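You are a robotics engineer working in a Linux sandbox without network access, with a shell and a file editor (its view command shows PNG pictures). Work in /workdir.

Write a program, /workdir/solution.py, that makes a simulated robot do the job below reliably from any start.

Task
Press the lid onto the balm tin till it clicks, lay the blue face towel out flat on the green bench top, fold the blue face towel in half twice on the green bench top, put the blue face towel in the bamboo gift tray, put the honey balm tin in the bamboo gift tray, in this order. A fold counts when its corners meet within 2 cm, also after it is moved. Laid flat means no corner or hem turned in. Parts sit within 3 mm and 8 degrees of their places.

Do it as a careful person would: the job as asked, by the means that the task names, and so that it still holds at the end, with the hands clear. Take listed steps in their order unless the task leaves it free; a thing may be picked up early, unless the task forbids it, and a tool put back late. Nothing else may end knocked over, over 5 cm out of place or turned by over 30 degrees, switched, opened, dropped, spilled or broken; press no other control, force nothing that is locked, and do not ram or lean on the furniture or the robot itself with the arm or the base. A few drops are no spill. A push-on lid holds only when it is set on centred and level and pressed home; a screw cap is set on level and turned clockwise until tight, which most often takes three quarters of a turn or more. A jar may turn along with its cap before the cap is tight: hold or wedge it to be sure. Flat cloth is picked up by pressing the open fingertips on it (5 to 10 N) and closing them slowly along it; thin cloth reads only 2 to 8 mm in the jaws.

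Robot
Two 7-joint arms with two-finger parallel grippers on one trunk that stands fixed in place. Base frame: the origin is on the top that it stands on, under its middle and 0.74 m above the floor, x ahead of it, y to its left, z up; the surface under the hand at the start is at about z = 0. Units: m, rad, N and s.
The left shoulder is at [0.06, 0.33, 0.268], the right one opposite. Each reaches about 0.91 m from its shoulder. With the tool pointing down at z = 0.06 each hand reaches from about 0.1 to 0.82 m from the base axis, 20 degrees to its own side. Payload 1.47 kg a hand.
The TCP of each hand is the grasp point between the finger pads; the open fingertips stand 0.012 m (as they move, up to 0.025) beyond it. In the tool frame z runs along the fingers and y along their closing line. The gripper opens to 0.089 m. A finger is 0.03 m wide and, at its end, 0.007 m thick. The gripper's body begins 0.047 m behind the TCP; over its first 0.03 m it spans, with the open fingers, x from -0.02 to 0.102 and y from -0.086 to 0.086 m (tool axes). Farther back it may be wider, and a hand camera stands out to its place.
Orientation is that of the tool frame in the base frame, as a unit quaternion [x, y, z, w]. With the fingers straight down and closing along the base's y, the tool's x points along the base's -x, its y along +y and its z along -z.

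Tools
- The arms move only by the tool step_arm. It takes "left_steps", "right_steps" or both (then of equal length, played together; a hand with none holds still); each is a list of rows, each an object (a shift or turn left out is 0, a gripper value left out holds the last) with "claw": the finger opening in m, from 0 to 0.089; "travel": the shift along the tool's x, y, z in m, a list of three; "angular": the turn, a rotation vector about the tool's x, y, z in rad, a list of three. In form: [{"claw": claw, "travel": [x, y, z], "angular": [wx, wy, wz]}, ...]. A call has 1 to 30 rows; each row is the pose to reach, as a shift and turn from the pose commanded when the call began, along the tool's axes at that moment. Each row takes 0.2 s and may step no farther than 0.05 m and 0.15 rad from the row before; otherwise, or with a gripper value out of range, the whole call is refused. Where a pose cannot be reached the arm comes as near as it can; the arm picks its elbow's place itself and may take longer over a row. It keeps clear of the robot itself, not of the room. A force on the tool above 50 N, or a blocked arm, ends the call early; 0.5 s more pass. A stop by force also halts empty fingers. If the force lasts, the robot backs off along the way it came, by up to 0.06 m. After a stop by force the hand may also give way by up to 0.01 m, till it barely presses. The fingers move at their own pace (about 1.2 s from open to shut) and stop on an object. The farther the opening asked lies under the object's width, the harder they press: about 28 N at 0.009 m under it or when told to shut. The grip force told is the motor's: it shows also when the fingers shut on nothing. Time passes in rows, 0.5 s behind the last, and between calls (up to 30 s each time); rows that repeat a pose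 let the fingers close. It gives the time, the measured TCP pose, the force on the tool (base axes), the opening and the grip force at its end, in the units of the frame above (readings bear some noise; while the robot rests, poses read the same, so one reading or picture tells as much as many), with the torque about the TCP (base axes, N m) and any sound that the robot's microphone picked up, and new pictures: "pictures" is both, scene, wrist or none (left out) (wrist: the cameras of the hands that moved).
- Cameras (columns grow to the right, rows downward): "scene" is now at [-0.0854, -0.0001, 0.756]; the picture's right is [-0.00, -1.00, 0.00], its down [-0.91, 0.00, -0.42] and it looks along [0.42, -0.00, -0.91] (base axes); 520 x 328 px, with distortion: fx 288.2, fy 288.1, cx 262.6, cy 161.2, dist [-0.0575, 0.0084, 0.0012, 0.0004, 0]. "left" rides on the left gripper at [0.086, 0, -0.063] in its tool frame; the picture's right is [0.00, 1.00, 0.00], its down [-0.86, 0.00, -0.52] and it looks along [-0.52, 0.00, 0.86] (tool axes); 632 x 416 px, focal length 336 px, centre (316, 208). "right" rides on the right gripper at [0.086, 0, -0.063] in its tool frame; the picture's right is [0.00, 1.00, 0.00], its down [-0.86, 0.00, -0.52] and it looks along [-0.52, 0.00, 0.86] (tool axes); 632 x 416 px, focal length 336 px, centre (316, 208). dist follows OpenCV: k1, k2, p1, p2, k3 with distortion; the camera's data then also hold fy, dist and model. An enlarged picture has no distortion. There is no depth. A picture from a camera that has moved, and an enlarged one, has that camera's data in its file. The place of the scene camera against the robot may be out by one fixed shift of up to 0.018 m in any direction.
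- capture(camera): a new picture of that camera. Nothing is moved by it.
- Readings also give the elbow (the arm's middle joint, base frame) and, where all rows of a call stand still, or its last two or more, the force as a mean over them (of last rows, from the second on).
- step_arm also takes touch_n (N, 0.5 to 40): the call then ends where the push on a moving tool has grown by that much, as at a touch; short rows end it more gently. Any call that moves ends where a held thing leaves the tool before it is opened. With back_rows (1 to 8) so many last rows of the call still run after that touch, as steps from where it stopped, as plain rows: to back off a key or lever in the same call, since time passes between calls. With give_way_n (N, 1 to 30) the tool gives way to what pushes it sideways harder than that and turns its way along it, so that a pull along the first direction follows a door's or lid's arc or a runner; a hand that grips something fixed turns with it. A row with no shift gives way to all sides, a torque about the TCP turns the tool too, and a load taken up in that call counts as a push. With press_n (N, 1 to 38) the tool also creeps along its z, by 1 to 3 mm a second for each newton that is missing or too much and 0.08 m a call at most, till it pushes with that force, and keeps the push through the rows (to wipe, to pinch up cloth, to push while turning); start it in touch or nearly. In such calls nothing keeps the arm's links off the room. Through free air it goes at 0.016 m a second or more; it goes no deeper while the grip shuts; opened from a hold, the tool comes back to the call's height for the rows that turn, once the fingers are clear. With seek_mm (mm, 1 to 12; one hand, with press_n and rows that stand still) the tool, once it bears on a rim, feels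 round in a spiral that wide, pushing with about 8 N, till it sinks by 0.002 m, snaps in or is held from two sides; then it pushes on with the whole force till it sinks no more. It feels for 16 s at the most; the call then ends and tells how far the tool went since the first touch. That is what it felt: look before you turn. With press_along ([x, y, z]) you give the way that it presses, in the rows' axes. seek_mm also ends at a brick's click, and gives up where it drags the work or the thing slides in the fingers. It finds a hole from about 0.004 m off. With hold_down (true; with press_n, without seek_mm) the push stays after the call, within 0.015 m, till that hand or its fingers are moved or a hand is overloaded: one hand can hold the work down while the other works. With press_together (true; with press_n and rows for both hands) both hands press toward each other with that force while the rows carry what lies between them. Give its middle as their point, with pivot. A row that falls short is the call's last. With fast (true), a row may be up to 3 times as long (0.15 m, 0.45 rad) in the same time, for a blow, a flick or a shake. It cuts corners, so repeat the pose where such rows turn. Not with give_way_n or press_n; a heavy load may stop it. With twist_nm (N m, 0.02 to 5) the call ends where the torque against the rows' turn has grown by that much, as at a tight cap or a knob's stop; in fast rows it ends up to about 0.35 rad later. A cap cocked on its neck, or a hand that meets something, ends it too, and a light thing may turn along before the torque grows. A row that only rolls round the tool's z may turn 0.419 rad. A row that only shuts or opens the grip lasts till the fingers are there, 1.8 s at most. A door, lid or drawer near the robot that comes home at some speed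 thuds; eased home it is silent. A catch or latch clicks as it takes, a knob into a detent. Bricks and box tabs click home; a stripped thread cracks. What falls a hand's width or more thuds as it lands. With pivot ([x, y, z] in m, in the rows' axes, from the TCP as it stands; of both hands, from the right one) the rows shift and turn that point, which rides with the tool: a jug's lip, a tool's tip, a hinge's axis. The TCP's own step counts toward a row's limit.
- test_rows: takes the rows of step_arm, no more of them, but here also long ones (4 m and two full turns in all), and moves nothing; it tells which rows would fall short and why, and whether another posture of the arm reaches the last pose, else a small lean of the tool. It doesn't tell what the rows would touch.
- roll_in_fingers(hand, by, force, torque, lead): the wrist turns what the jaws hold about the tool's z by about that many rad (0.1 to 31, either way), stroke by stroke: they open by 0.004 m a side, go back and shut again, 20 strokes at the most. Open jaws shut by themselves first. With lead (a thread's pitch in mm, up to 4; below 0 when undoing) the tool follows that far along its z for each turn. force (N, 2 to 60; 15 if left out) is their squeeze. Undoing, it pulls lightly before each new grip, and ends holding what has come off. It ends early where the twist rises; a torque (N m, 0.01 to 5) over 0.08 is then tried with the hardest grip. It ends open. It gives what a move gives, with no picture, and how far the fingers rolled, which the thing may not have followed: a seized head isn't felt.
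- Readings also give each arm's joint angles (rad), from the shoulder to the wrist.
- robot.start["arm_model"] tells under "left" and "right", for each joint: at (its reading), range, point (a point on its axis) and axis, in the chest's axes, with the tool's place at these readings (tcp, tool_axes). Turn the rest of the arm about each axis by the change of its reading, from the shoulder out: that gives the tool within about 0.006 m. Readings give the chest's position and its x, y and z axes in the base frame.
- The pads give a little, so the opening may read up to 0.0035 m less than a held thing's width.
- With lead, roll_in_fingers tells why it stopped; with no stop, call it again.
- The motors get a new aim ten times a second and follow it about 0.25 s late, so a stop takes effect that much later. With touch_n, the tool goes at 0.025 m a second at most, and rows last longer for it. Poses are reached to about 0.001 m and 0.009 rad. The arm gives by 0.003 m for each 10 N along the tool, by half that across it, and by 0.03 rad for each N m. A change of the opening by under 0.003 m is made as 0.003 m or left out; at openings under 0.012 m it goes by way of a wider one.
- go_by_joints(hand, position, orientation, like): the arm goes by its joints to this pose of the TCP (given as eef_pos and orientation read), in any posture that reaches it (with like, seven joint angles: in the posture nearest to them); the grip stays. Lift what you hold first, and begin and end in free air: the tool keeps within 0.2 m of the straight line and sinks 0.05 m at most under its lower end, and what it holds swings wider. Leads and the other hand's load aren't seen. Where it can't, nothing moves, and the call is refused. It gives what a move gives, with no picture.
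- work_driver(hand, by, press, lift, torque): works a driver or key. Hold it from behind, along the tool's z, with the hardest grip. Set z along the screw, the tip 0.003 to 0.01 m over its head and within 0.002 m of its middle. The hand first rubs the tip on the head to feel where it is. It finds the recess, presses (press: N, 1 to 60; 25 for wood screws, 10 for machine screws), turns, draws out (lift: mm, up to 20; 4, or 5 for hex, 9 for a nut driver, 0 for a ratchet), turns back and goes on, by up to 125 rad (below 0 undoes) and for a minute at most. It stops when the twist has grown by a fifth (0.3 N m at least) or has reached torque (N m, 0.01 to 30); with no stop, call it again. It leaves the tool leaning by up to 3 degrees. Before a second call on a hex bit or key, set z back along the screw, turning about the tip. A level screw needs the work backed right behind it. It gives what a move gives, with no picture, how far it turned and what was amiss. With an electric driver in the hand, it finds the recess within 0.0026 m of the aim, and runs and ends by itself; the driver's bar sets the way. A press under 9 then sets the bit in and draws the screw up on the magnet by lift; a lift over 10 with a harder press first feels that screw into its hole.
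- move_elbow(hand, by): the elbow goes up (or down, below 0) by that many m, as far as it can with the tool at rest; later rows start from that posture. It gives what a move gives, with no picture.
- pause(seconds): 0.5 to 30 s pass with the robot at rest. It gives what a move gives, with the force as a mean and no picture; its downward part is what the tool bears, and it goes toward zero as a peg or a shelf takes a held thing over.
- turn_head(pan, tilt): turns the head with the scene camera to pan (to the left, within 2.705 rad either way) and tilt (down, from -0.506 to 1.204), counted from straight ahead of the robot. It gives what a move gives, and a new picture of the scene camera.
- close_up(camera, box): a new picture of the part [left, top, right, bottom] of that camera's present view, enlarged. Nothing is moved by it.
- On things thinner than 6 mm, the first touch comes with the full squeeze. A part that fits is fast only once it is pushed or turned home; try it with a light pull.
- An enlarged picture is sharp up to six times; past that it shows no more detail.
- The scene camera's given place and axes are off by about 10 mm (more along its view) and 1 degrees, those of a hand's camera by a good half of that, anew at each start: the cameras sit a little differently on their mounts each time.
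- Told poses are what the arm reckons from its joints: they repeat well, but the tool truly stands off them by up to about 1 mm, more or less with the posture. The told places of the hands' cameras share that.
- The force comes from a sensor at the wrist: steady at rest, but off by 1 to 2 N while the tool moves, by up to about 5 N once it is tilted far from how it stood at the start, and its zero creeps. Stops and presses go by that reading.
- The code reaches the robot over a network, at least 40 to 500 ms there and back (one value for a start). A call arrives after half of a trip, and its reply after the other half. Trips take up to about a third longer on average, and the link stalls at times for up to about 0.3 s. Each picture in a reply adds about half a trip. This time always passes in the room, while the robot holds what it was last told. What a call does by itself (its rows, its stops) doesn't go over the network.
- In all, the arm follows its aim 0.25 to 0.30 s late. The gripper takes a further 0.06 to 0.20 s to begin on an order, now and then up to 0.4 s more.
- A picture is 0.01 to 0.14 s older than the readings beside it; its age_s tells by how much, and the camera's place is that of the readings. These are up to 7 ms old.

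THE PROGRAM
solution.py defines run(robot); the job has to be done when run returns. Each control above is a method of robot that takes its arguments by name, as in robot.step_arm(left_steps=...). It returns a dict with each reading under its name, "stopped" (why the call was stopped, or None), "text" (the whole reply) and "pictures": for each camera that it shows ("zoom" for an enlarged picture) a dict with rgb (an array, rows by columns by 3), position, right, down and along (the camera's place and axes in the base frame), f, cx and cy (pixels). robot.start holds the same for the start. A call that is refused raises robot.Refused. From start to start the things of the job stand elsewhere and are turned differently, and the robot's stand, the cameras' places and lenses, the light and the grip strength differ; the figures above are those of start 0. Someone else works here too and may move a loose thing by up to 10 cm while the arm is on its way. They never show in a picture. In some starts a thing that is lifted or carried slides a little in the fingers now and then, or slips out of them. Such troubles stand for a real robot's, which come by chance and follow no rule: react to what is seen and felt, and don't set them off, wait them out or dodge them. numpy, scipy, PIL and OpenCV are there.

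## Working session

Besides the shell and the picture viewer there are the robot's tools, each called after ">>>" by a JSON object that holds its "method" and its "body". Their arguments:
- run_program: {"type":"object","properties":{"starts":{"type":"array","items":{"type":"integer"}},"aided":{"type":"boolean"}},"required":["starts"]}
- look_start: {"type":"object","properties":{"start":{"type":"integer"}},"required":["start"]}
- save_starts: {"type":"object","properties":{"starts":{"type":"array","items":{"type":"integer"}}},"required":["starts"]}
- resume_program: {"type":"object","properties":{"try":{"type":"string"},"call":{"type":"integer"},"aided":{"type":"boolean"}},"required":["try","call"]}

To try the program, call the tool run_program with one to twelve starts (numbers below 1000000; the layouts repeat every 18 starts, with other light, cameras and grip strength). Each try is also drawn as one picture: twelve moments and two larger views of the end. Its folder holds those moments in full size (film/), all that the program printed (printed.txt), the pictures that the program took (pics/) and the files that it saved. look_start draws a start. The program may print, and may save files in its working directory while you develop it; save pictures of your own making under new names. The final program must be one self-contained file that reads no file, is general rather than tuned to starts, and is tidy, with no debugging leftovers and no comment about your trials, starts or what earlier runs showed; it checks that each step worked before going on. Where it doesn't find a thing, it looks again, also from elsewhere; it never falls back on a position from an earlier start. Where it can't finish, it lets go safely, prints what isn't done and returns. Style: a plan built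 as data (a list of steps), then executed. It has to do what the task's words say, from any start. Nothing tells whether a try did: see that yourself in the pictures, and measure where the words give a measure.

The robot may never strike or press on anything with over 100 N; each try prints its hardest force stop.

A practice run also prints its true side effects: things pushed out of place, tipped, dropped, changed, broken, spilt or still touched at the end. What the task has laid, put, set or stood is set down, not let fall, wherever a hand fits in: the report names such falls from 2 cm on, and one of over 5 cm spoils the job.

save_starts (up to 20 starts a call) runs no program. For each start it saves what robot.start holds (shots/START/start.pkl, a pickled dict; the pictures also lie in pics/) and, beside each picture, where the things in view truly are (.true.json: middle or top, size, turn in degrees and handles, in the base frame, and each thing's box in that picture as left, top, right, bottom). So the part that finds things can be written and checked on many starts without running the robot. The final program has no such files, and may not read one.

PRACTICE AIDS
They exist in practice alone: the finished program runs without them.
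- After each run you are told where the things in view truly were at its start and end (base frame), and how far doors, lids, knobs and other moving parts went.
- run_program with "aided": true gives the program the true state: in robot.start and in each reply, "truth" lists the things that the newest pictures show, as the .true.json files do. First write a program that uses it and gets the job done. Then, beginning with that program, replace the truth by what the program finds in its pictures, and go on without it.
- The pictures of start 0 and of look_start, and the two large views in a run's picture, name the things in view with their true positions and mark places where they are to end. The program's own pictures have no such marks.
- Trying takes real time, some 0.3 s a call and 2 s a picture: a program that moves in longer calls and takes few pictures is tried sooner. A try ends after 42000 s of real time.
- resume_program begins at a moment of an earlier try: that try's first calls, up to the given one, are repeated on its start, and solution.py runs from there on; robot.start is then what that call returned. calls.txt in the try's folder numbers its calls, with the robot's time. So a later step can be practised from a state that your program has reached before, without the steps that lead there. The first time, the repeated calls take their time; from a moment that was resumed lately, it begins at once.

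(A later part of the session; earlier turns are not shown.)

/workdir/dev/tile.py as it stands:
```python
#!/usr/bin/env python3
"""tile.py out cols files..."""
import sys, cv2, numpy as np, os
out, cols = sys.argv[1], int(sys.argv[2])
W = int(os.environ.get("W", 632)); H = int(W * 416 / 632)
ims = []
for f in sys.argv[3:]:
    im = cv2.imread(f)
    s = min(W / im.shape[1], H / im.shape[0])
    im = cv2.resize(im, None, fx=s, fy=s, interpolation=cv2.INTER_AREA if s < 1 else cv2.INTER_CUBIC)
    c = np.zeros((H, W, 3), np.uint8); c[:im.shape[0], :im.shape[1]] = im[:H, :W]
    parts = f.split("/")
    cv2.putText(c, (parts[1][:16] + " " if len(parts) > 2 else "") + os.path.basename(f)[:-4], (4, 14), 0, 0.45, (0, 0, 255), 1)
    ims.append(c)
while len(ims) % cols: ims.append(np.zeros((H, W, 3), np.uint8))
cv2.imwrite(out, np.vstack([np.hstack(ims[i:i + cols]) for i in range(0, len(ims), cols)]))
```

View /workdir/v/a.png

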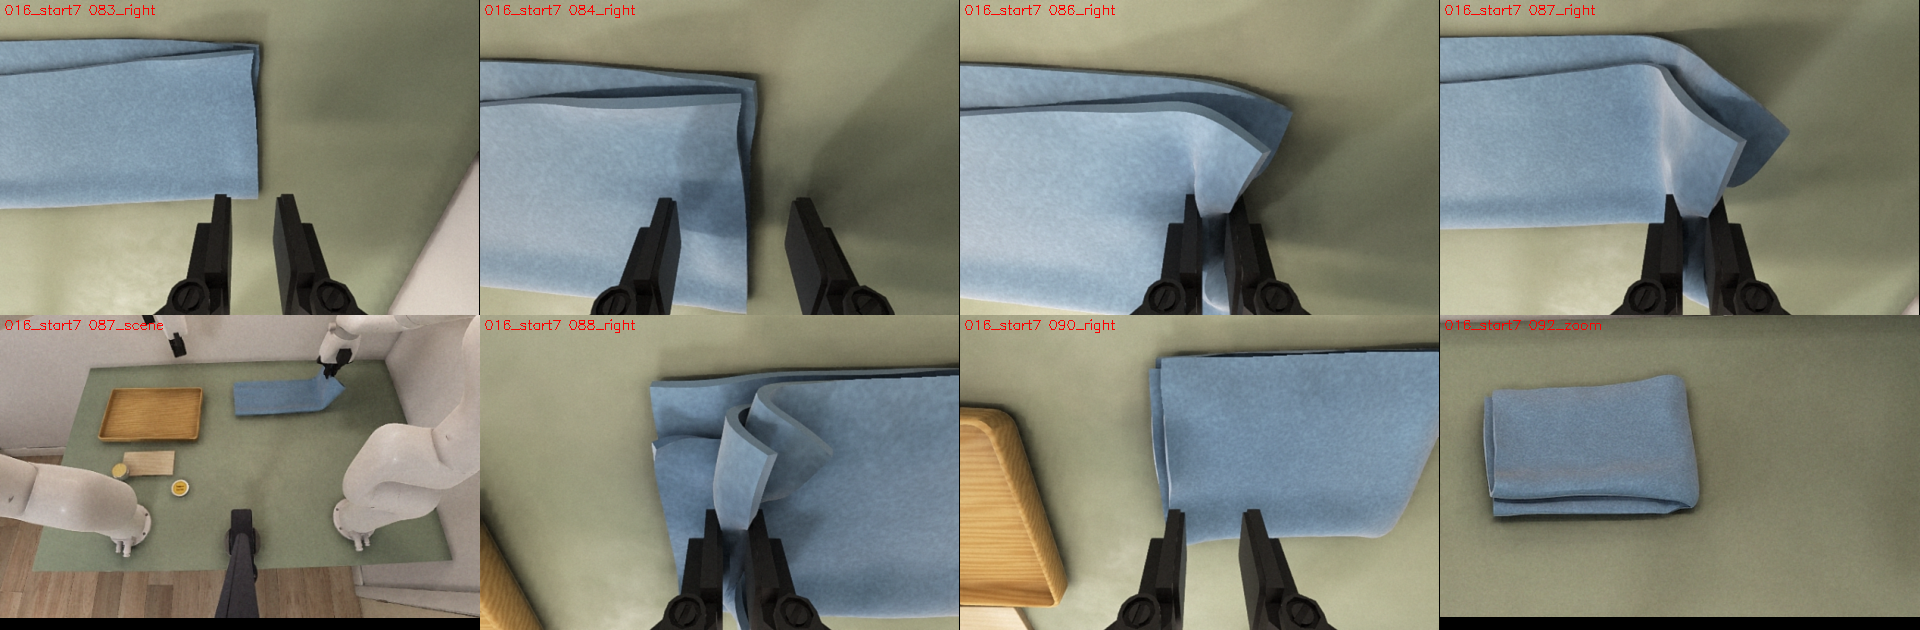

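```bash
cd /workdir; ls; cat dev/lib1.py; ls runs
```

```text
dev
pics
runs
shots
solution.py
start0
v
import time, json, pickle
import numpy as np, cv2
from scipy.spatial.transform import Rotation as Rot

SIDE = {"left": 1.0, "right": -1.0}
SHOULDER = {"left": np.array([0.06, 0.33]), "right": np.array([0.06, -0.33])}
np.set_printoptions(precision=3, suppress=True, linewidth=200)

def wrap(a):
    return (a + np.pi) % (2 * np.pi) - np.pi
def unit(v):
    return np.asarray(v, float) / np.linalg.norm(v)
def way(a):
    return np.array([np.cos(a), np.sin(a)])
def angle(v):
    return float(np.arctan2(v[1], v[0]))
def tip(w):
    return np.sqrt(0.055**2 - (w / 2 - 0.009) ** 2) - 0.030
def pose(xy, z, heading, lean=(0.0, 0.0)):
    """lean: horizontal direction the fingers point to, times the angle"""
    return np.array([xy[0], xy[1], z, heading, lean[0], lean[1]], float)
def axes(ps):
    c, s = np.cos(ps[3]), np.sin(ps[3])
    return Rot.from_rotvec([ps[5], -ps[4], 0]).as_matrix() @ np.array([[c, s, 0], [s, -c, 0], [0, 0, -1.0]])
def at_tip(xy, z, heading, lean=(0, 0), w=0.008):
    ps = pose(xy, z, heading, lean)
    ps[:3] -= axes(ps)[:, 2] * tip(w)
    return ps
def fit_heading(h, xy, heading, period=np.pi, near=None):
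    az = angle(np.asarray(xy)[:2] - SHOULDER[h])
    ref = az if near is None else near
    opts = [heading + k * period for k in range(-6, 7) if abs(heading + k * period - az) <= max(2.75, period / 2)]
    return min(opts, key=lambda a: abs(a - ref))

class Arm:
    def __init__(self, start, h):
        m = start["arm_model"][h]
        self.h = h
        self.at, self.range = np.array(m["at"]), np.array(m["range"])
        chest = np.array(start["chest position"])
        self.points, self.tcp = np.array(m["point"]) + chest, np.array(m["tcp"]) + chest
        self.axes = np.array([unit(a) for a in m["axis"]])
        self.tool = np.array(m["tool_axes"]).T
        self.K = [np.cross(np.eye(3), a) for a in self.axes]
    def fk(self, q):
        R, t, pts, ax = np.eye(3), np.zeros(3), np.empty((7, 3)), np.empty((7, 3))
        for i, (K, p, d) in enumerate(zip(self.K, self.points, q - self.at)):
            pts[i], ax[i] = R @ p + t, R @ self.axes[i]
            R = R @ (np.eye(3) + np.sin(d) * K + (1 - np.cos(d)) * K @ K)
            t = pts[i] - R @ p
        return R @ self.tcp + t, R @ self.tool, pts, ax
    def follow(self, q, ps, rounds=2):
        R = axes(ps)
        for _ in range(rounds):
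            p1, R1, pts, ax = self.fk(q)
            e = np.r_[ps[:3] - p1, cv2.Rodrigues(R @ R1.T)[0].ravel()]
            if np.abs(e).max() < 2e-4: break
            J = np.vstack([np.cross(ax, p1 - pts).T, ax.T])
            d = J.T @ np.linalg.solve(J @ J.T + 1e-4 * np.eye(6), e)
            q = q + d * min(1, 0.4 / (np.abs(d).max() + 1e-9))
        return q, np.abs(e).max()
    def posture(self, ps, swivel):
        az = angle(ps[:2] - SHOULDER[self.h]); s = -SIDE[self.h]
        return self.follow(np.array([s * az - swivel, -0.3, swivel, 2.2, 0.3 * swivel, 1.2, s * (az - ps[3])]), ps, 25)
    def strain(self, q, room):
        """How badly a posture crowds the walls or the joint limits (0: not at all)."""
        _, _, pts, ax = self.fk(q)
        out = SIDE[self.h] * ax[3]
        fore = pts[4] + 0.2 * ax[4] * SIDE[self.h]
        balls = np.array([pts[3] + 0.085 * out, pts[3] - 0.02 * out, fore + 0.07 * out, pts[4] + 0.03 * ax[5], pts[4] - 0.03 * ax[5]])
        gap = min(room[0] - balls[:, 0].max(), balls[:, 1].min() - room[1]) - 0.05
        play = np.minimum(q - self.range[:, 0], self.range[:, 1] - q)
        return max(0.0, 1 - gap / 0.05) ** 2 * 4 + (np.maximum(0, 1 - play / [0.3, 0.3, 0.3, 0.06, 0.3, 0.3, 0.6]) ** 2).sum()
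    def trace(self, q, rows, room):
        worst = 0.0
        for ps in rows:
            q, e = self.follow(q, ps, 4)
            worst = max(worst, self.strain(q, room) + (e > 0.004) * (3 + 50 * e))
        return worst, q

class Bot:
    def __init__(self, robot):
        self.r = robot
        self.last = robot.start
        self.n = 0
        self.t0 = time.time()
        self.arms = {h: Arm(robot.start if "arm_model" in robot.start else MODEL, h) for h in SIDE}
        t = truth(robot.start, "green bench top")
        self.room = (t["top"][0] + 0.3775, t["top"][1] - 0.595) if t else None
    def by_joints(self, h, ps, q):
        return self.call("go_by_joints", hand=h, position=ps[:3].tolist(), orientation=Rot.from_matrix(axes(ps)).as_quat().tolist(), like=q.tolist())
    def prepare(self, h, rows):
        arm, ps = self.arms[h], self.now(h)
        q0 = np.array(self.last[h + "_joint angles"])
        m0 = arm.trace(q0, rows, self.room)[0]
        if m0 < 0.3: return
        opts = []
        for sw in np.arange(-0.8, 1.7, 0.3):
            q, e = arm.posture(ps, sw)
            if e < 0.002: opts.append((arm.trace(q, [ps] + rows, self.room)[0] + 0.03 * np.abs(q - q0).max(), sw, q))
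        m, sw, q = min(opts, key=lambda o: o[0])
        print(f"   posture {h}: strain {m0:.2f} -> {m:.2f} swivel {sw:.1f}")
        if m < m0 - 0.2 and ps[2] > 0.07: self.by_joints(h, ps, q)
    def frame(self, h):
        return np.array(self.last[h + "_eef_pos"], float), Rot.from_quat(self.last[h + "_orientation"]).as_matrix()
    def now(self, h):
        p, R = self.frame(h)
        z = R[:, 2]
        s = np.hypot(z[0], z[1])
        lean = z[:2] / max(s, 1e-9) * np.arctan2(s, -z[2])
        x = Rot.from_rotvec([-lean[1], lean[0], 0]).apply(R[:, 0])
        q = self.last[h + "_joint angles"]
        guess = -SIDE[h] * (q[0] + q[2] - q[6])
        return pose(p, p[2], guess + wrap(angle(x) - guess), lean)
    def call(self, name, **kw):
        out = getattr(self.r, name)(**kw)
        if "left_eef_pos" in out: self.last = out
        self.n += 1
        notes = [l[:160] for l in out["text"].split("\n") if not l.startswith(("left_","right_","chest","head","clock","stopped in")) and "joints allow" not in l and "times; it has" not in l]
        if notes or "as much as was asked" not in (out.get("stopped") or "as much as was asked"): print(f"   [{self.n}] {name}", (out.get("stopped") or "")[:90], notes)
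        return out
    def go(self, step=0.04, turn=0.13, claw=None, hold=0, pictures="none", then={}, **kw):
        paths = {h: np.atleast_2d(kw.pop(h)) for h in SIDE if h in kw}
        claws = claw if isinstance(claw, dict) else {h: claw for h in paths}
        prev = {h: self.now(h) for h in paths}
        rows = {h: [] for h in paths}
        for i in range(len(next(iter(paths.values())))):
            n = 1
            for h in paths:
                d = paths[h][i] - prev[h]
                n = max(n, int(np.ceil(np.linalg.norm(d[:3]) / step)), int(np.ceil(np.linalg.norm(d[3:]) / turn)))
            for h in paths:
                rows[h] += [prev[h] + (paths[h][i] - prev[h]) * (k + 1) / n for k in range(n)]
                prev[h] = paths[h][i]
        for h in paths: self.prepare(h, rows[h] + list(then.get(h, [])))
        for h in paths: rows[h] += [prev[h]] * hold
        total = len(rows[h])
        for a in range(0, total, 30):
            args = {}
            for h in paths:
                p0, R0 = self.frame(h)
                args[h + "_steps"] = [dict(travel=(R0.T @ (ps[:3] - p0)).tolist(), angular=Rot.from_matrix(R0.T @ axes(ps)).as_rotvec().tolist(),
                                           **({} if claws.get(h) is None else {"claw": claws[h]})) for ps in rows[h][a:a + 30]]
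            if pictures != "none" and a + 30 >= total: args["pictures"] = pictures
            out = self.call("step_arm", **args, **kw)
            if out["stopped"]: break
        if out["stopped"] and "as much as was asked" not in out["stopped"]:
            self.show("STOPPED", *paths); raise RuntimeError(out["stopped"])
        return out
    def show(self, tag, *hands):
        o = self.last
        s = f"[{self.n}] t={o['clock']} real={time.time()-self.t0:.0f} {tag}"
        for h in hands:
            s += f" | {h[0]} {self.now(h)[:4]} F{o[h+'_wrist_force']} w={o[h+'_width']} g={o[h+'_gripper_force']}"
        t = truth(o, "blue face towel")
        if t: s += f"\n      own {t['own_corners']} open {t['lies_open']} top {t['top_z']}"
        print(s)
def truth(out, name):
    for t in out.get("truth", []):
        if t["name"] == name: return t
def corners(b):
    return np.array(truth(b.last, "blue face towel")["own_corners"])
def pinch(b, grips, w=0.05, force=7, z0=0.012, n=3, pictures="none"):
    """grips: hand -> (xy, heading[, lean])"""
    def P(z): return {h: at_tip(g[0], z, g[1], g[2] if len(g) > 2 else (0, 0), w) for h, g in grips.items()}
    b.go(**{h: [P(0.09)[h], P(z0)[h]] for h in grips}, claw=w, pictures=pictures)
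    rows = [{"claw": w}] * 2 + [{"claw": w * (1 - (i + 1) / n)} for i in range(n)]
    for h in grips:
        b.go(**{h: P(-0.004)[h]}, step=0.004, touch_n=3)
        o = b.call("step_arm", **{h + "_steps": rows}, press_n=force, **({} if pictures == "none" else {"pictures": pictures}))
        b.show("pinched", h)
    return o
MODEL = {'arm_model': {'left': {'at': [1.34617, -0.38781, -1.11195, 2.07921, -0.36442, 1.26065, -2.75937], 'range': [[-3.05433, 3.05433], [-2.02458, 2.05949], [-3.05433, 3.05433], [-0.05236, 3.15905], [-3.05433, 3.05433], [-1.65806, 3.10669], [-3.05433, 3.05433]], 'point': [[0.06, 0.33, 0.0], [0.06, 0.33, 0.0], [0.0353, 0.438, 0.2713], [0.086, 0.4275, 0.2801], [0.4196, 0.3236, 0.2448], [0.4196, 0.3236, 0.2448], [0.4902, 0.2954, 0.1479]], 'axis': [[0.0, 0.0, -1.0], [0.9749, 0.2228, 0.0], [0.0842, -0.3686, -0.9258], [0.2469, 0.9078, -0.339], [-0.8843, 0.3542, 0.3043], [0.372, 0.9282, 0.0006], [-0.0012, -0.0002, 1.0]], 'slides': [False, False, False, False, False, False, False], 'tcp': [0.4904, 0.2954, -0.0019], 'tool_axes': [[-1.0, -0.001, -0.0012], [-0.001, 1.0, 0.0002], [0.0012, 0.0002, -1.0]]}, 'right': {'at': [0.90809, -0.39985, -0.27943, 2.18306, -0.1103, 1.34495, -2.46702], 'range': [[-3.05433, 3.05433], [-2.02458, 2.05949], [-3.05433, 3.05433], [-0.05236, 3.15905], [-3.05433, 3.05433], [-1.65806, 3.10669], [-3.05433, 3.05433]], 'point': [[0.06, -0.33, 0.0], [0.06, -0.33, 0.0], [-0.0102, -0.4199, 0.2699], [0.0298, -0.3922, 0.2896], [0.3094, -0.1797, 0.2882], [0.3094, -0.1797, 0.2882], [0.3688, -0.1321, 0.1913]], 'axis': [[0.0, 0.0, 1.0], [-0.7884, 0.6152, 0.0], [-0.2395, -0.3069, 0.9211], [-0.6014, 0.7917, 0.1074], [0.7614, 0.6087, -0.2231], [-0.6244, 0.7811, 0.0002], [0.0005, 0.0006, -1.0]], 'slides': [False, False, False, False, False, False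, False], 'tcp': [0.3689, -0.1321, 0.0415], 'tool_axes': [[-1.0, 0.0002, -0.0005], [0.0002, 1.0, 0.0006], [0.0005, 0.0006, -1.0]]}}, 'chest position': [-0.0001, -0.0, 0.2678]}

def pinch2(b, grips, w=0.05, force=7, z0=0.010, shut=(0.5, 0), pictures="none"):
    def P(z): return {h: at_tip(g[0], z, g[1], g[2] if len(g) > 2 else (0, 0), w) for h, g in grips.items()}
    b.go(**{h: [P(0.08)[h], P(z0)[h]] for h in grips}, claw=w, pictures=pictures)
    rows = [{"claw": w}] * 4 + [{"claw": w * s} for s in shut]
    o = b.call("step_arm", **{h + "_steps": rows for h in grips}, press_n=force, **({} if pictures == "none" else {"pictures": pictures}))
    b.show("pinched", *grips)
def hem(c, i, j, inward=0.004, along=0.02):
    """grip near corner i on the hem i-j"""
    e = unit(c[j][:2] - c[i][:2]); n = np.array([e[1], -e[0]])
    if n @ (c[:, :2].mean(0) - c[i][:2]) < 0: n = -n
    return c[i][:2] + e * along + n * inward, angle(e)
def release(b, hands, w=0.04, up=0.07, **kw):
    p = {h: b.now(h) for h in hands}
    b.go(**p, claw=w)
    return b.go(**{h: p[h] + [0, 0, up, 0, 0, 0] for h in hands}, step=0.03, **kw)
def ground(pic, uv, z=0.0):
    uv = np.atleast_2d(np.asarray(uv, float))
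    x, y = (uv[:, 0] - pic["cx"]) / pic["f"], (uv[:, 1] - pic["cy"]) / pic.get("fy", pic["f"])
    if "dist" in pic:
        x, y = cv2.undistortPoints(np.c_[x, y][:, None], np.eye(3), np.asarray(pic["dist"]))[:, 0].T
    d = np.outer(x, pic["right"]) + np.outer(y, pic["down"]) + pic["along"]
    return pic["position"] + d * ((z - pic["position"][2]) / d[:, 2])[:, None]
def project(pic, P):
    d = np.atleast_2d(P) - pic["position"]
    x, y = d @ pic["right"] / (d @ pic["along"]), d @ pic["down"] / (d @ pic["along"])
    if "dist" in pic:
        k1, k2, p1, p2, k3 = pic["dist"]; r = x * x + y * y; g = 1 + r * (k1 + r * (k2 + r * k3))
        x, y = x * g + 2 * p1 * x * y + p2 * (r + 2 * x * x), y * g + p1 * (r + 2 * y * y) + 2 * p2 * x * y
    return np.c_[x * pic["f"] + pic["cx"], y * pic.get("fy", pic["f"]) + pic["cy"]]
def blue(rgb):
    f = cv2.GaussianBlur(rgb.astype(np.float32), (0, 0), 1.0) + 4
    return np.log(f[..., 2] / f[..., 0]) > 0.12
def extent(b, ys=(-0.02, -0.17, -0.33)):
    pic = b.call("close_up", camera="scene", box=[220, 50, 440, 190])["pictures"]["zoom"]
    out = []
    m = blue(pic["rgb"])
    for y in ys:
        xs = np.arange(0.2, 0.68, 0.001)
        uv = project(pic, np.c_[xs, xs * 0 + y, xs * 0 + 0.005]).round().astype(int)
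        ok = m[uv[:, 1].clip(0, m.shape[0] - 1), uv[:, 0].clip(0, m.shape[1] - 1)]
        out.append((round(xs[ok].min(), 3), round(xs[ok].max(), 3)) if ok.any() else None)
    print("      extent", [None if o is None else (float(o[0]), float(o[1])) for o in out])
002_start0
003_start0
004_start1
005_start1
006_start6
007_start1
007_start7
008_start1
009_start7
010_start7
011_start7
012_start7
013_start7
014_start7
015_start7
016_start7
```

```bash
cd /workdir; tail -n 70 solution.py; cat runs/016_start7/calls.txt | tail -n 20; cat shots/7/pics/000_scene.true.json 2>/dev/null | head -c 3000; ls shots/7 shots/7/pics
```

```text
    rows = [{"claw": w}] * 2 + [{"claw": w * (1 - (i + 1) / n)} for i in range(n)]
    for h in grips:
        b.go(**{h: P(-0.004)[h]}, step=0.004, touch_n=3)
        o = b.call("step_arm", **{h + "_steps": rows}, press_n=force, **({} if pictures == "none" else {"pictures": pictures}))
        b.show("pinched", h)
    return o
MODEL = {'arm_model': {'left': {'at': [1.34617, -0.38781, -1.11195, 2.07921, -0.36442, 1.26065, -2.75937], 'range': [[-3.05433, 3.05433], [-2.02458, 2.05949], [-3.05433, 3.05433], [-0.05236, 3.15905], [-3.05433, 3.05433], [-1.65806, 3.10669], [-3.05433, 3.05433]], 'point': [[0.06, 0.33, 0.0], [0.06, 0.33, 0.0], [0.0353, 0.438, 0.2713], [0.086, 0.4275, 0.2801], [0.4196, 0.3236, 0.2448], [0.4196, 0.3236, 0.2448], [0.4902, 0.2954, 0.1479]], 'axis': [[0.0, 0.0, -1.0], [0.9749, 0.2228, 0.0], [0.0842, -0.3686, -0.9258], [0.2469, 0.9078, -0.339], [-0.8843, 0.3542, 0.3043], [0.372, 0.9282, 0.0006], [-0.0012, -0.0002, 1.0]], 'slides': [False, False, False, False, False, False, False], 'tcp': [0.4904, 0.2954, -0.0019], 'tool_axes': [[-1.0, -0.001, -0.0012], [-0.001, 1.0, 0.0002], [0.0012, 0.0002, -1.0]]}, 'right': {'at': [0.90809,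 -0.39985, -0.27943, 2.18306, -0.1103, 1.34495, -2.46702], 'range': [[-3.05433, 3.05433], [-2.02458, 2.05949], [-3.05433, 3.05433], [-0.05236, 3.15905], [-3.05433, 3.05433], [-1.65806, 3.10669], [-3.05433, 3.05433]], 'point': [[0.06, -0.33, 0.0], [0.06, -0.33, 0.0], [-0.0102, -0.4199, 0.2699], [0.0298, -0.3922, 0.2896], [0.3094, -0.1797, 0.2882], [0.3094, -0.1797, 0.2882], [0.3688, -0.1321, 0.1913]], 'axis': [[0.0, 0.0, 1.0], [-0.7884, 0.6152, 0.0], [-0.2395, -0.3069, 0.9211], [-0.6014, 0.7917, 0.1074], [0.7614, 0.6087, -0.2231], [-0.6244, 0.7811, 0.0002], [0.0005, 0.0006, -1.0]], 'slides': [False, False, False, False, False, False, False], 'tcp': [0.3689, -0.1321, 0.0415], 'tool_axes': [[-1.0, 0.0002, -0.0005], [0.0002, 1.0, 0.0006], [0.0005, 0.0006, -1.0]]}}, 'chest position': [-0.0001, -0.0, 0.2678]}

def pinch2(b, grips, w=0.05, force=7, z0=0.010, shut=(0.5, 0), pictures="none"):
    def P(z): return {h: at_tip(g[0], z, g[1], g[2] if len(g) > 2 else (0, 0), w) for h, g in grips.items()}
    b.go(**{h: [P(0.08)[h], P(z0)[h]] for h in grips}, claw=w, pictures=pictures)
    rows = [{"claw": w}] * 4 + [{"claw": w * s} for s in shut]
    o = b.call("step_arm", **{h + "_steps": rows for h in grips}, press_n=force, **({} if pictures == "none" else {"pictures": pictures}))
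    b.show("pinched", *grips)
def hem(c, i, j, inward=0.004, along=0.02):
    """grip near corner i on the hem i-j"""
    e = unit(c[j][:2] - c[i][:2]); n = np.array([e[1], -e[0]])
    if n @ (c[:, :2].mean(0) - c[i][:2]) < 0: n = -n
    return c[i][:2] + e * along + n * inward, angle(e)
def release(b, hands, w=0.04, up=0.07, **kw):
    p = {h: b.now(h) for h in hands}
    b.go(**p, claw=w)
    return b.go(**{h: p[h] + [0, 0, up, 0, 0, 0] for h in hands}, step=0.03, **kw)
def ground(pic, uv, z=0.0):
    uv = np.atleast_2d(np.asarray(uv, float))
    x, y = (uv[:, 0] - pic["cx"]) / pic["f"], (uv[:, 1] - pic["cy"]) / pic.get("fy", pic["f"])
    if "dist" in pic:
        x, y = cv2.undistortPoints(np.c_[x, y][:, None], np.eye(3), np.asarray(pic["dist"]))[:, 0].T
    d = np.outer(x, pic["right"]) + np.outer(y, pic["down"]) + pic["along"]
    return pic["position"] + d * ((z - pic["position"][2]) / d[:, 2])[:, None]
def project(pic, P):
    d = np.atleast_2d(P) - pic["position"]
    x, y = d @ pic["right"] / (d @ pic["along"]), d @ pic["down"] / (d @ pic["along"])
    if "dist" in pic:
        k1, k2, p1, p2, k3 = pic["dist"]; r = x * x + y * y; g = 1 + r * (k1 + r * (k2 + r * k3))
        x, y = x * g + 2 * p1 * x * y + p2 * (r + 2 * x * x), y * g + p1 * (r + 2 * y * y) + 2 * p2 * x * y
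    return np.c_[x * pic["f"] + pic["cx"], y * pic.get("fy", pic["f"]) + pic["cy"]]
def blue(rgb):
    f = cv2.GaussianBlur(rgb.astype(np.float32), (0, 0), 1.0) + 4
    return np.log(f[..., 2] / f[..., 0]) > 0.12
def extent(b, ys=(-0.02, -0.17, -0.33)):
    pic = b.call("close_up", camera="scene", box=[220, 50, 440, 190])["pictures"]["zoom"]
    out = []
    m = blue(pic["rgb"])
    for y in ys:
        xs = np.arange(0.2, 0.68, 0.001)
        uv = project(pic, np.c_[xs, xs * 0 + y, xs * 0 + 0.005]).round().astype(int)
        ok = m[uv[:, 1].clip(0, m.shape[0] - 1), uv[:, 0].clip(0, m.shape[1] - 1)]
        out.append((round(xs[ok].min(), 3), round(xs[ok].max(), 3)) if ok.any() else None)
    print("      extent", [None if o is None else (float(o[0]), float(o[1])) for o in out])
def run(robot):
    b = Bot(robot)
    c = corners(b)
    far_r, far_l = (c[2][:2] + c[3][:2]) / 2, (c[0][:2] + c[1][:2]) / 2
    e = unit(c[0][:2] - c[3][:2]); n = np.array([-e[1], e[0]])
    xy = far_r + n * 0.06 + e * 0.004
    hd = fit_heading("right", xy, angle(n))
    print(hd)
    b.go(right=pose(xy, 0.15, hd), pictures="wrist")
    pinch2(b, {"right": (xy, hd, e * 0.15)}, w=0.05, force=8, z0=0.014, pictures="wrist")
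    t = xy + e * 0.36
    def arc(pts, **kw): b.go(right=[at_tip(xy + (t - xy) * s, z, hd) for s, z in pts], step=0.03, **kw)
    arc([(0.03, 0.04), (0.2, 0.10)], pictures="both")
    b.show("up", "right")
    arc([(0.45, 0.13), (0.7, 0.09), (0.88, 0.045), (1.0, 0.032)], pictures="both")
    b.show("over", "right")
    release(b, ["right"], w=0.025, pictures="wrist")
    b.go(right=pose((0.55, -0.33), 0.35, hd))
    b.show("folded")
    b.call("close_up", camera="scene", box=[240, 50, 380, 140])
43 134.2 s step_arm
44 138.0 s step_arm
45 138.2 s close_up
46 141.4 s step_arm
47 141.7 s close_up
48 142.8 s step_arm
49 143.2 s close_up
50 144.8 s step_arm
51 146.2 s step_arm
52 149.2 s step_arm
53 149.4 s close_up
54 153.2 s step_arm
55 154.9 s step_arm
56 158.7 s step_arm
57 160.7 s step_arm
58 164.3 s step_arm
59 165.7 s step_arm
60 167.1 s step_arm
61 170.1 s step_arm
62 170.3 s close_up
{"time_s": 0.0, "things": [{"name": "balm tin lid", "centre": [0.168, 0.187, 0.006], "size": [0.054, 0.054, 0.012], "yaw": -87.0, "tilt": 0, "foot_top_z": [0.0, 0.012], "box": [186, 178, 206, 198]}, {"name": "blue face towel", "centre": [0.432, -0.245, 0.022], "corners": [[0.363, -0.135, 0.02], [0.316, -0.304, 0.003], [0.47, -0.327, 0.01], [0.55, -0.224, 0.026]], "top_z": 0.073, "own_corners": [[0.398, -0.141, 0.003], [0.491, -0.169, 0.003], [0.466, -0.198, 0.025], [0.316, -0.304, 0.003]], "lies_open": 0.26, "box": [302, 74, 371, 138]}, {"name": "green bench top", "top": [0.314, 0.005, 0.0], "size": [1.19, 0.755], "yaw": -90.0}, {"name": "bamboo gift tray inside", "top": [0.445, 0.305, 0.005], "size": [0.2, 0.326], "yaw": -2.0}, {"name": "honey balm tin", "centre": [0.224, 0.378, 0.022], "size": [0.051, 0.051, 0.026], "yaw": 24.0, "tilt": 0, "foot_top_z": [0.009, 0.035], "box": [121, 160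, 141, 180]}, {"name": "bamboo gift tray", "centre": [0.445, 0.305, 0.014], "size": [0.215, 0.34, 0.028], "yaw": -2.0, "tilt": 0, "foot_top_z": [0.0, 0.028], "box": [106, 78, 221, 138]}, {"name": "balm board", "centre": [0.257, 0.3, 0.005], "size": [0.17, 0.085, 0.009], "yaw": -90.0, "tilt": 0, "foot_top_z": [0.0, 0.009], "box": [133, 147, 190, 175]}]}shots/7:
pics
start.pkl

shots/7/pics:
000_left.json
000_left.png
000_left.true.json
000_right.json
000_right.png
000_right.true.json
000_scene.json
000_scene.png
000_scene.true.json
```

View /workdir/runs/016_start7/film.png

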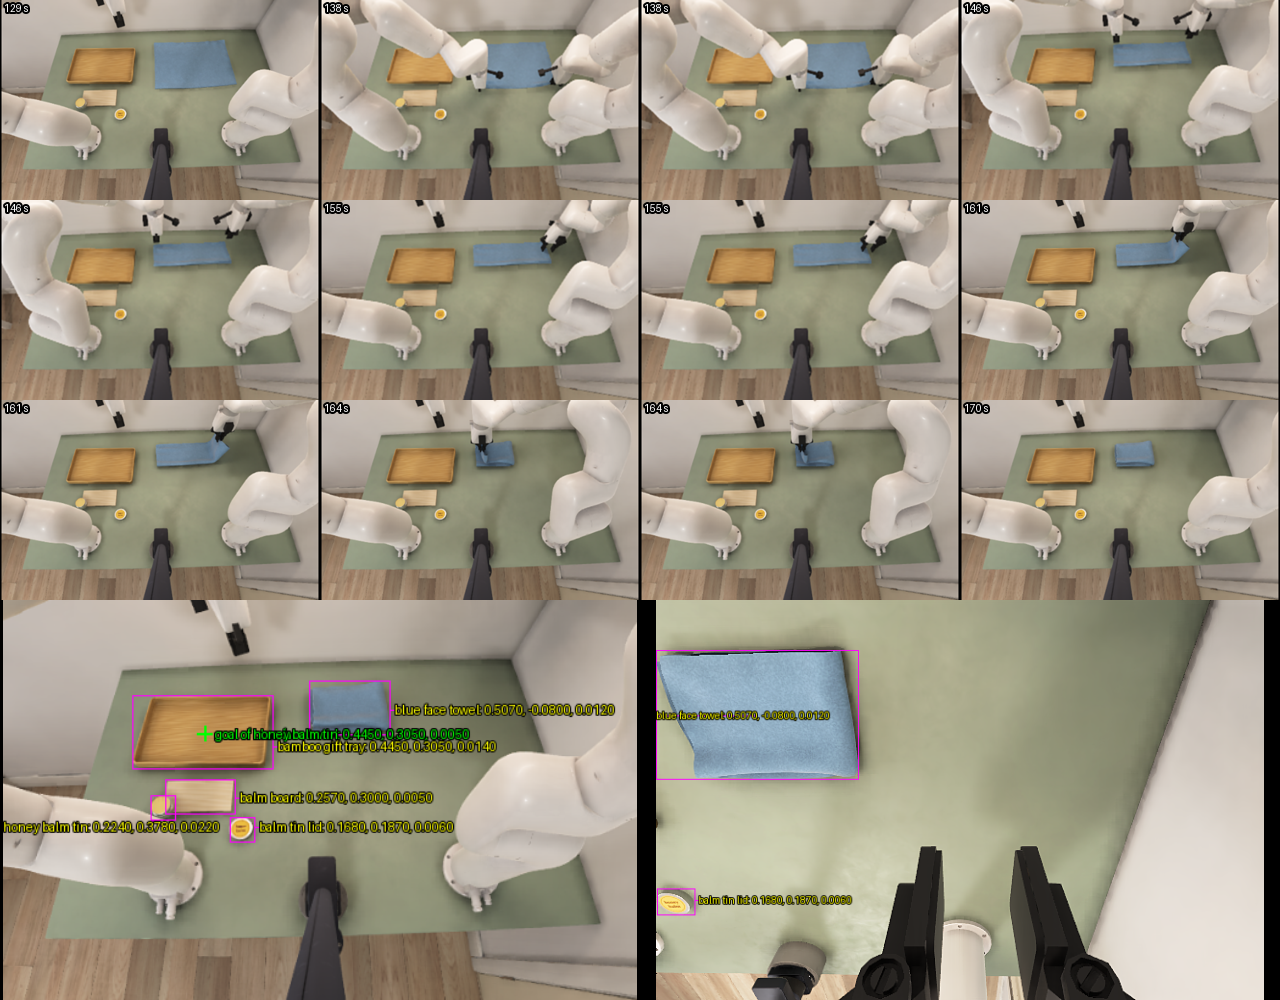

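```bash
cd /workdir; W=520 dev/tile.py v/a.png 3 $(for i in 0 1 2 3 4 5 6 7 8 9 10 11 12 13 14 15 16 17; do echo shots/$i/pics/000_scene.png; done); ls runs/016_start7/pics | tail -20
```

```text
082_zoom.json
082_zoom.png
083_right.json
083_right.png
084_right.json
084_right.png
086_right.json
086_right.png
087_right.json
087_right.png
087_scene.json
087_scene.png
088_right.json
088_right.png
088_scene.json
088_scene.png
090_right.json
090_right.png
092_zoom.json
092_zoom.png
```

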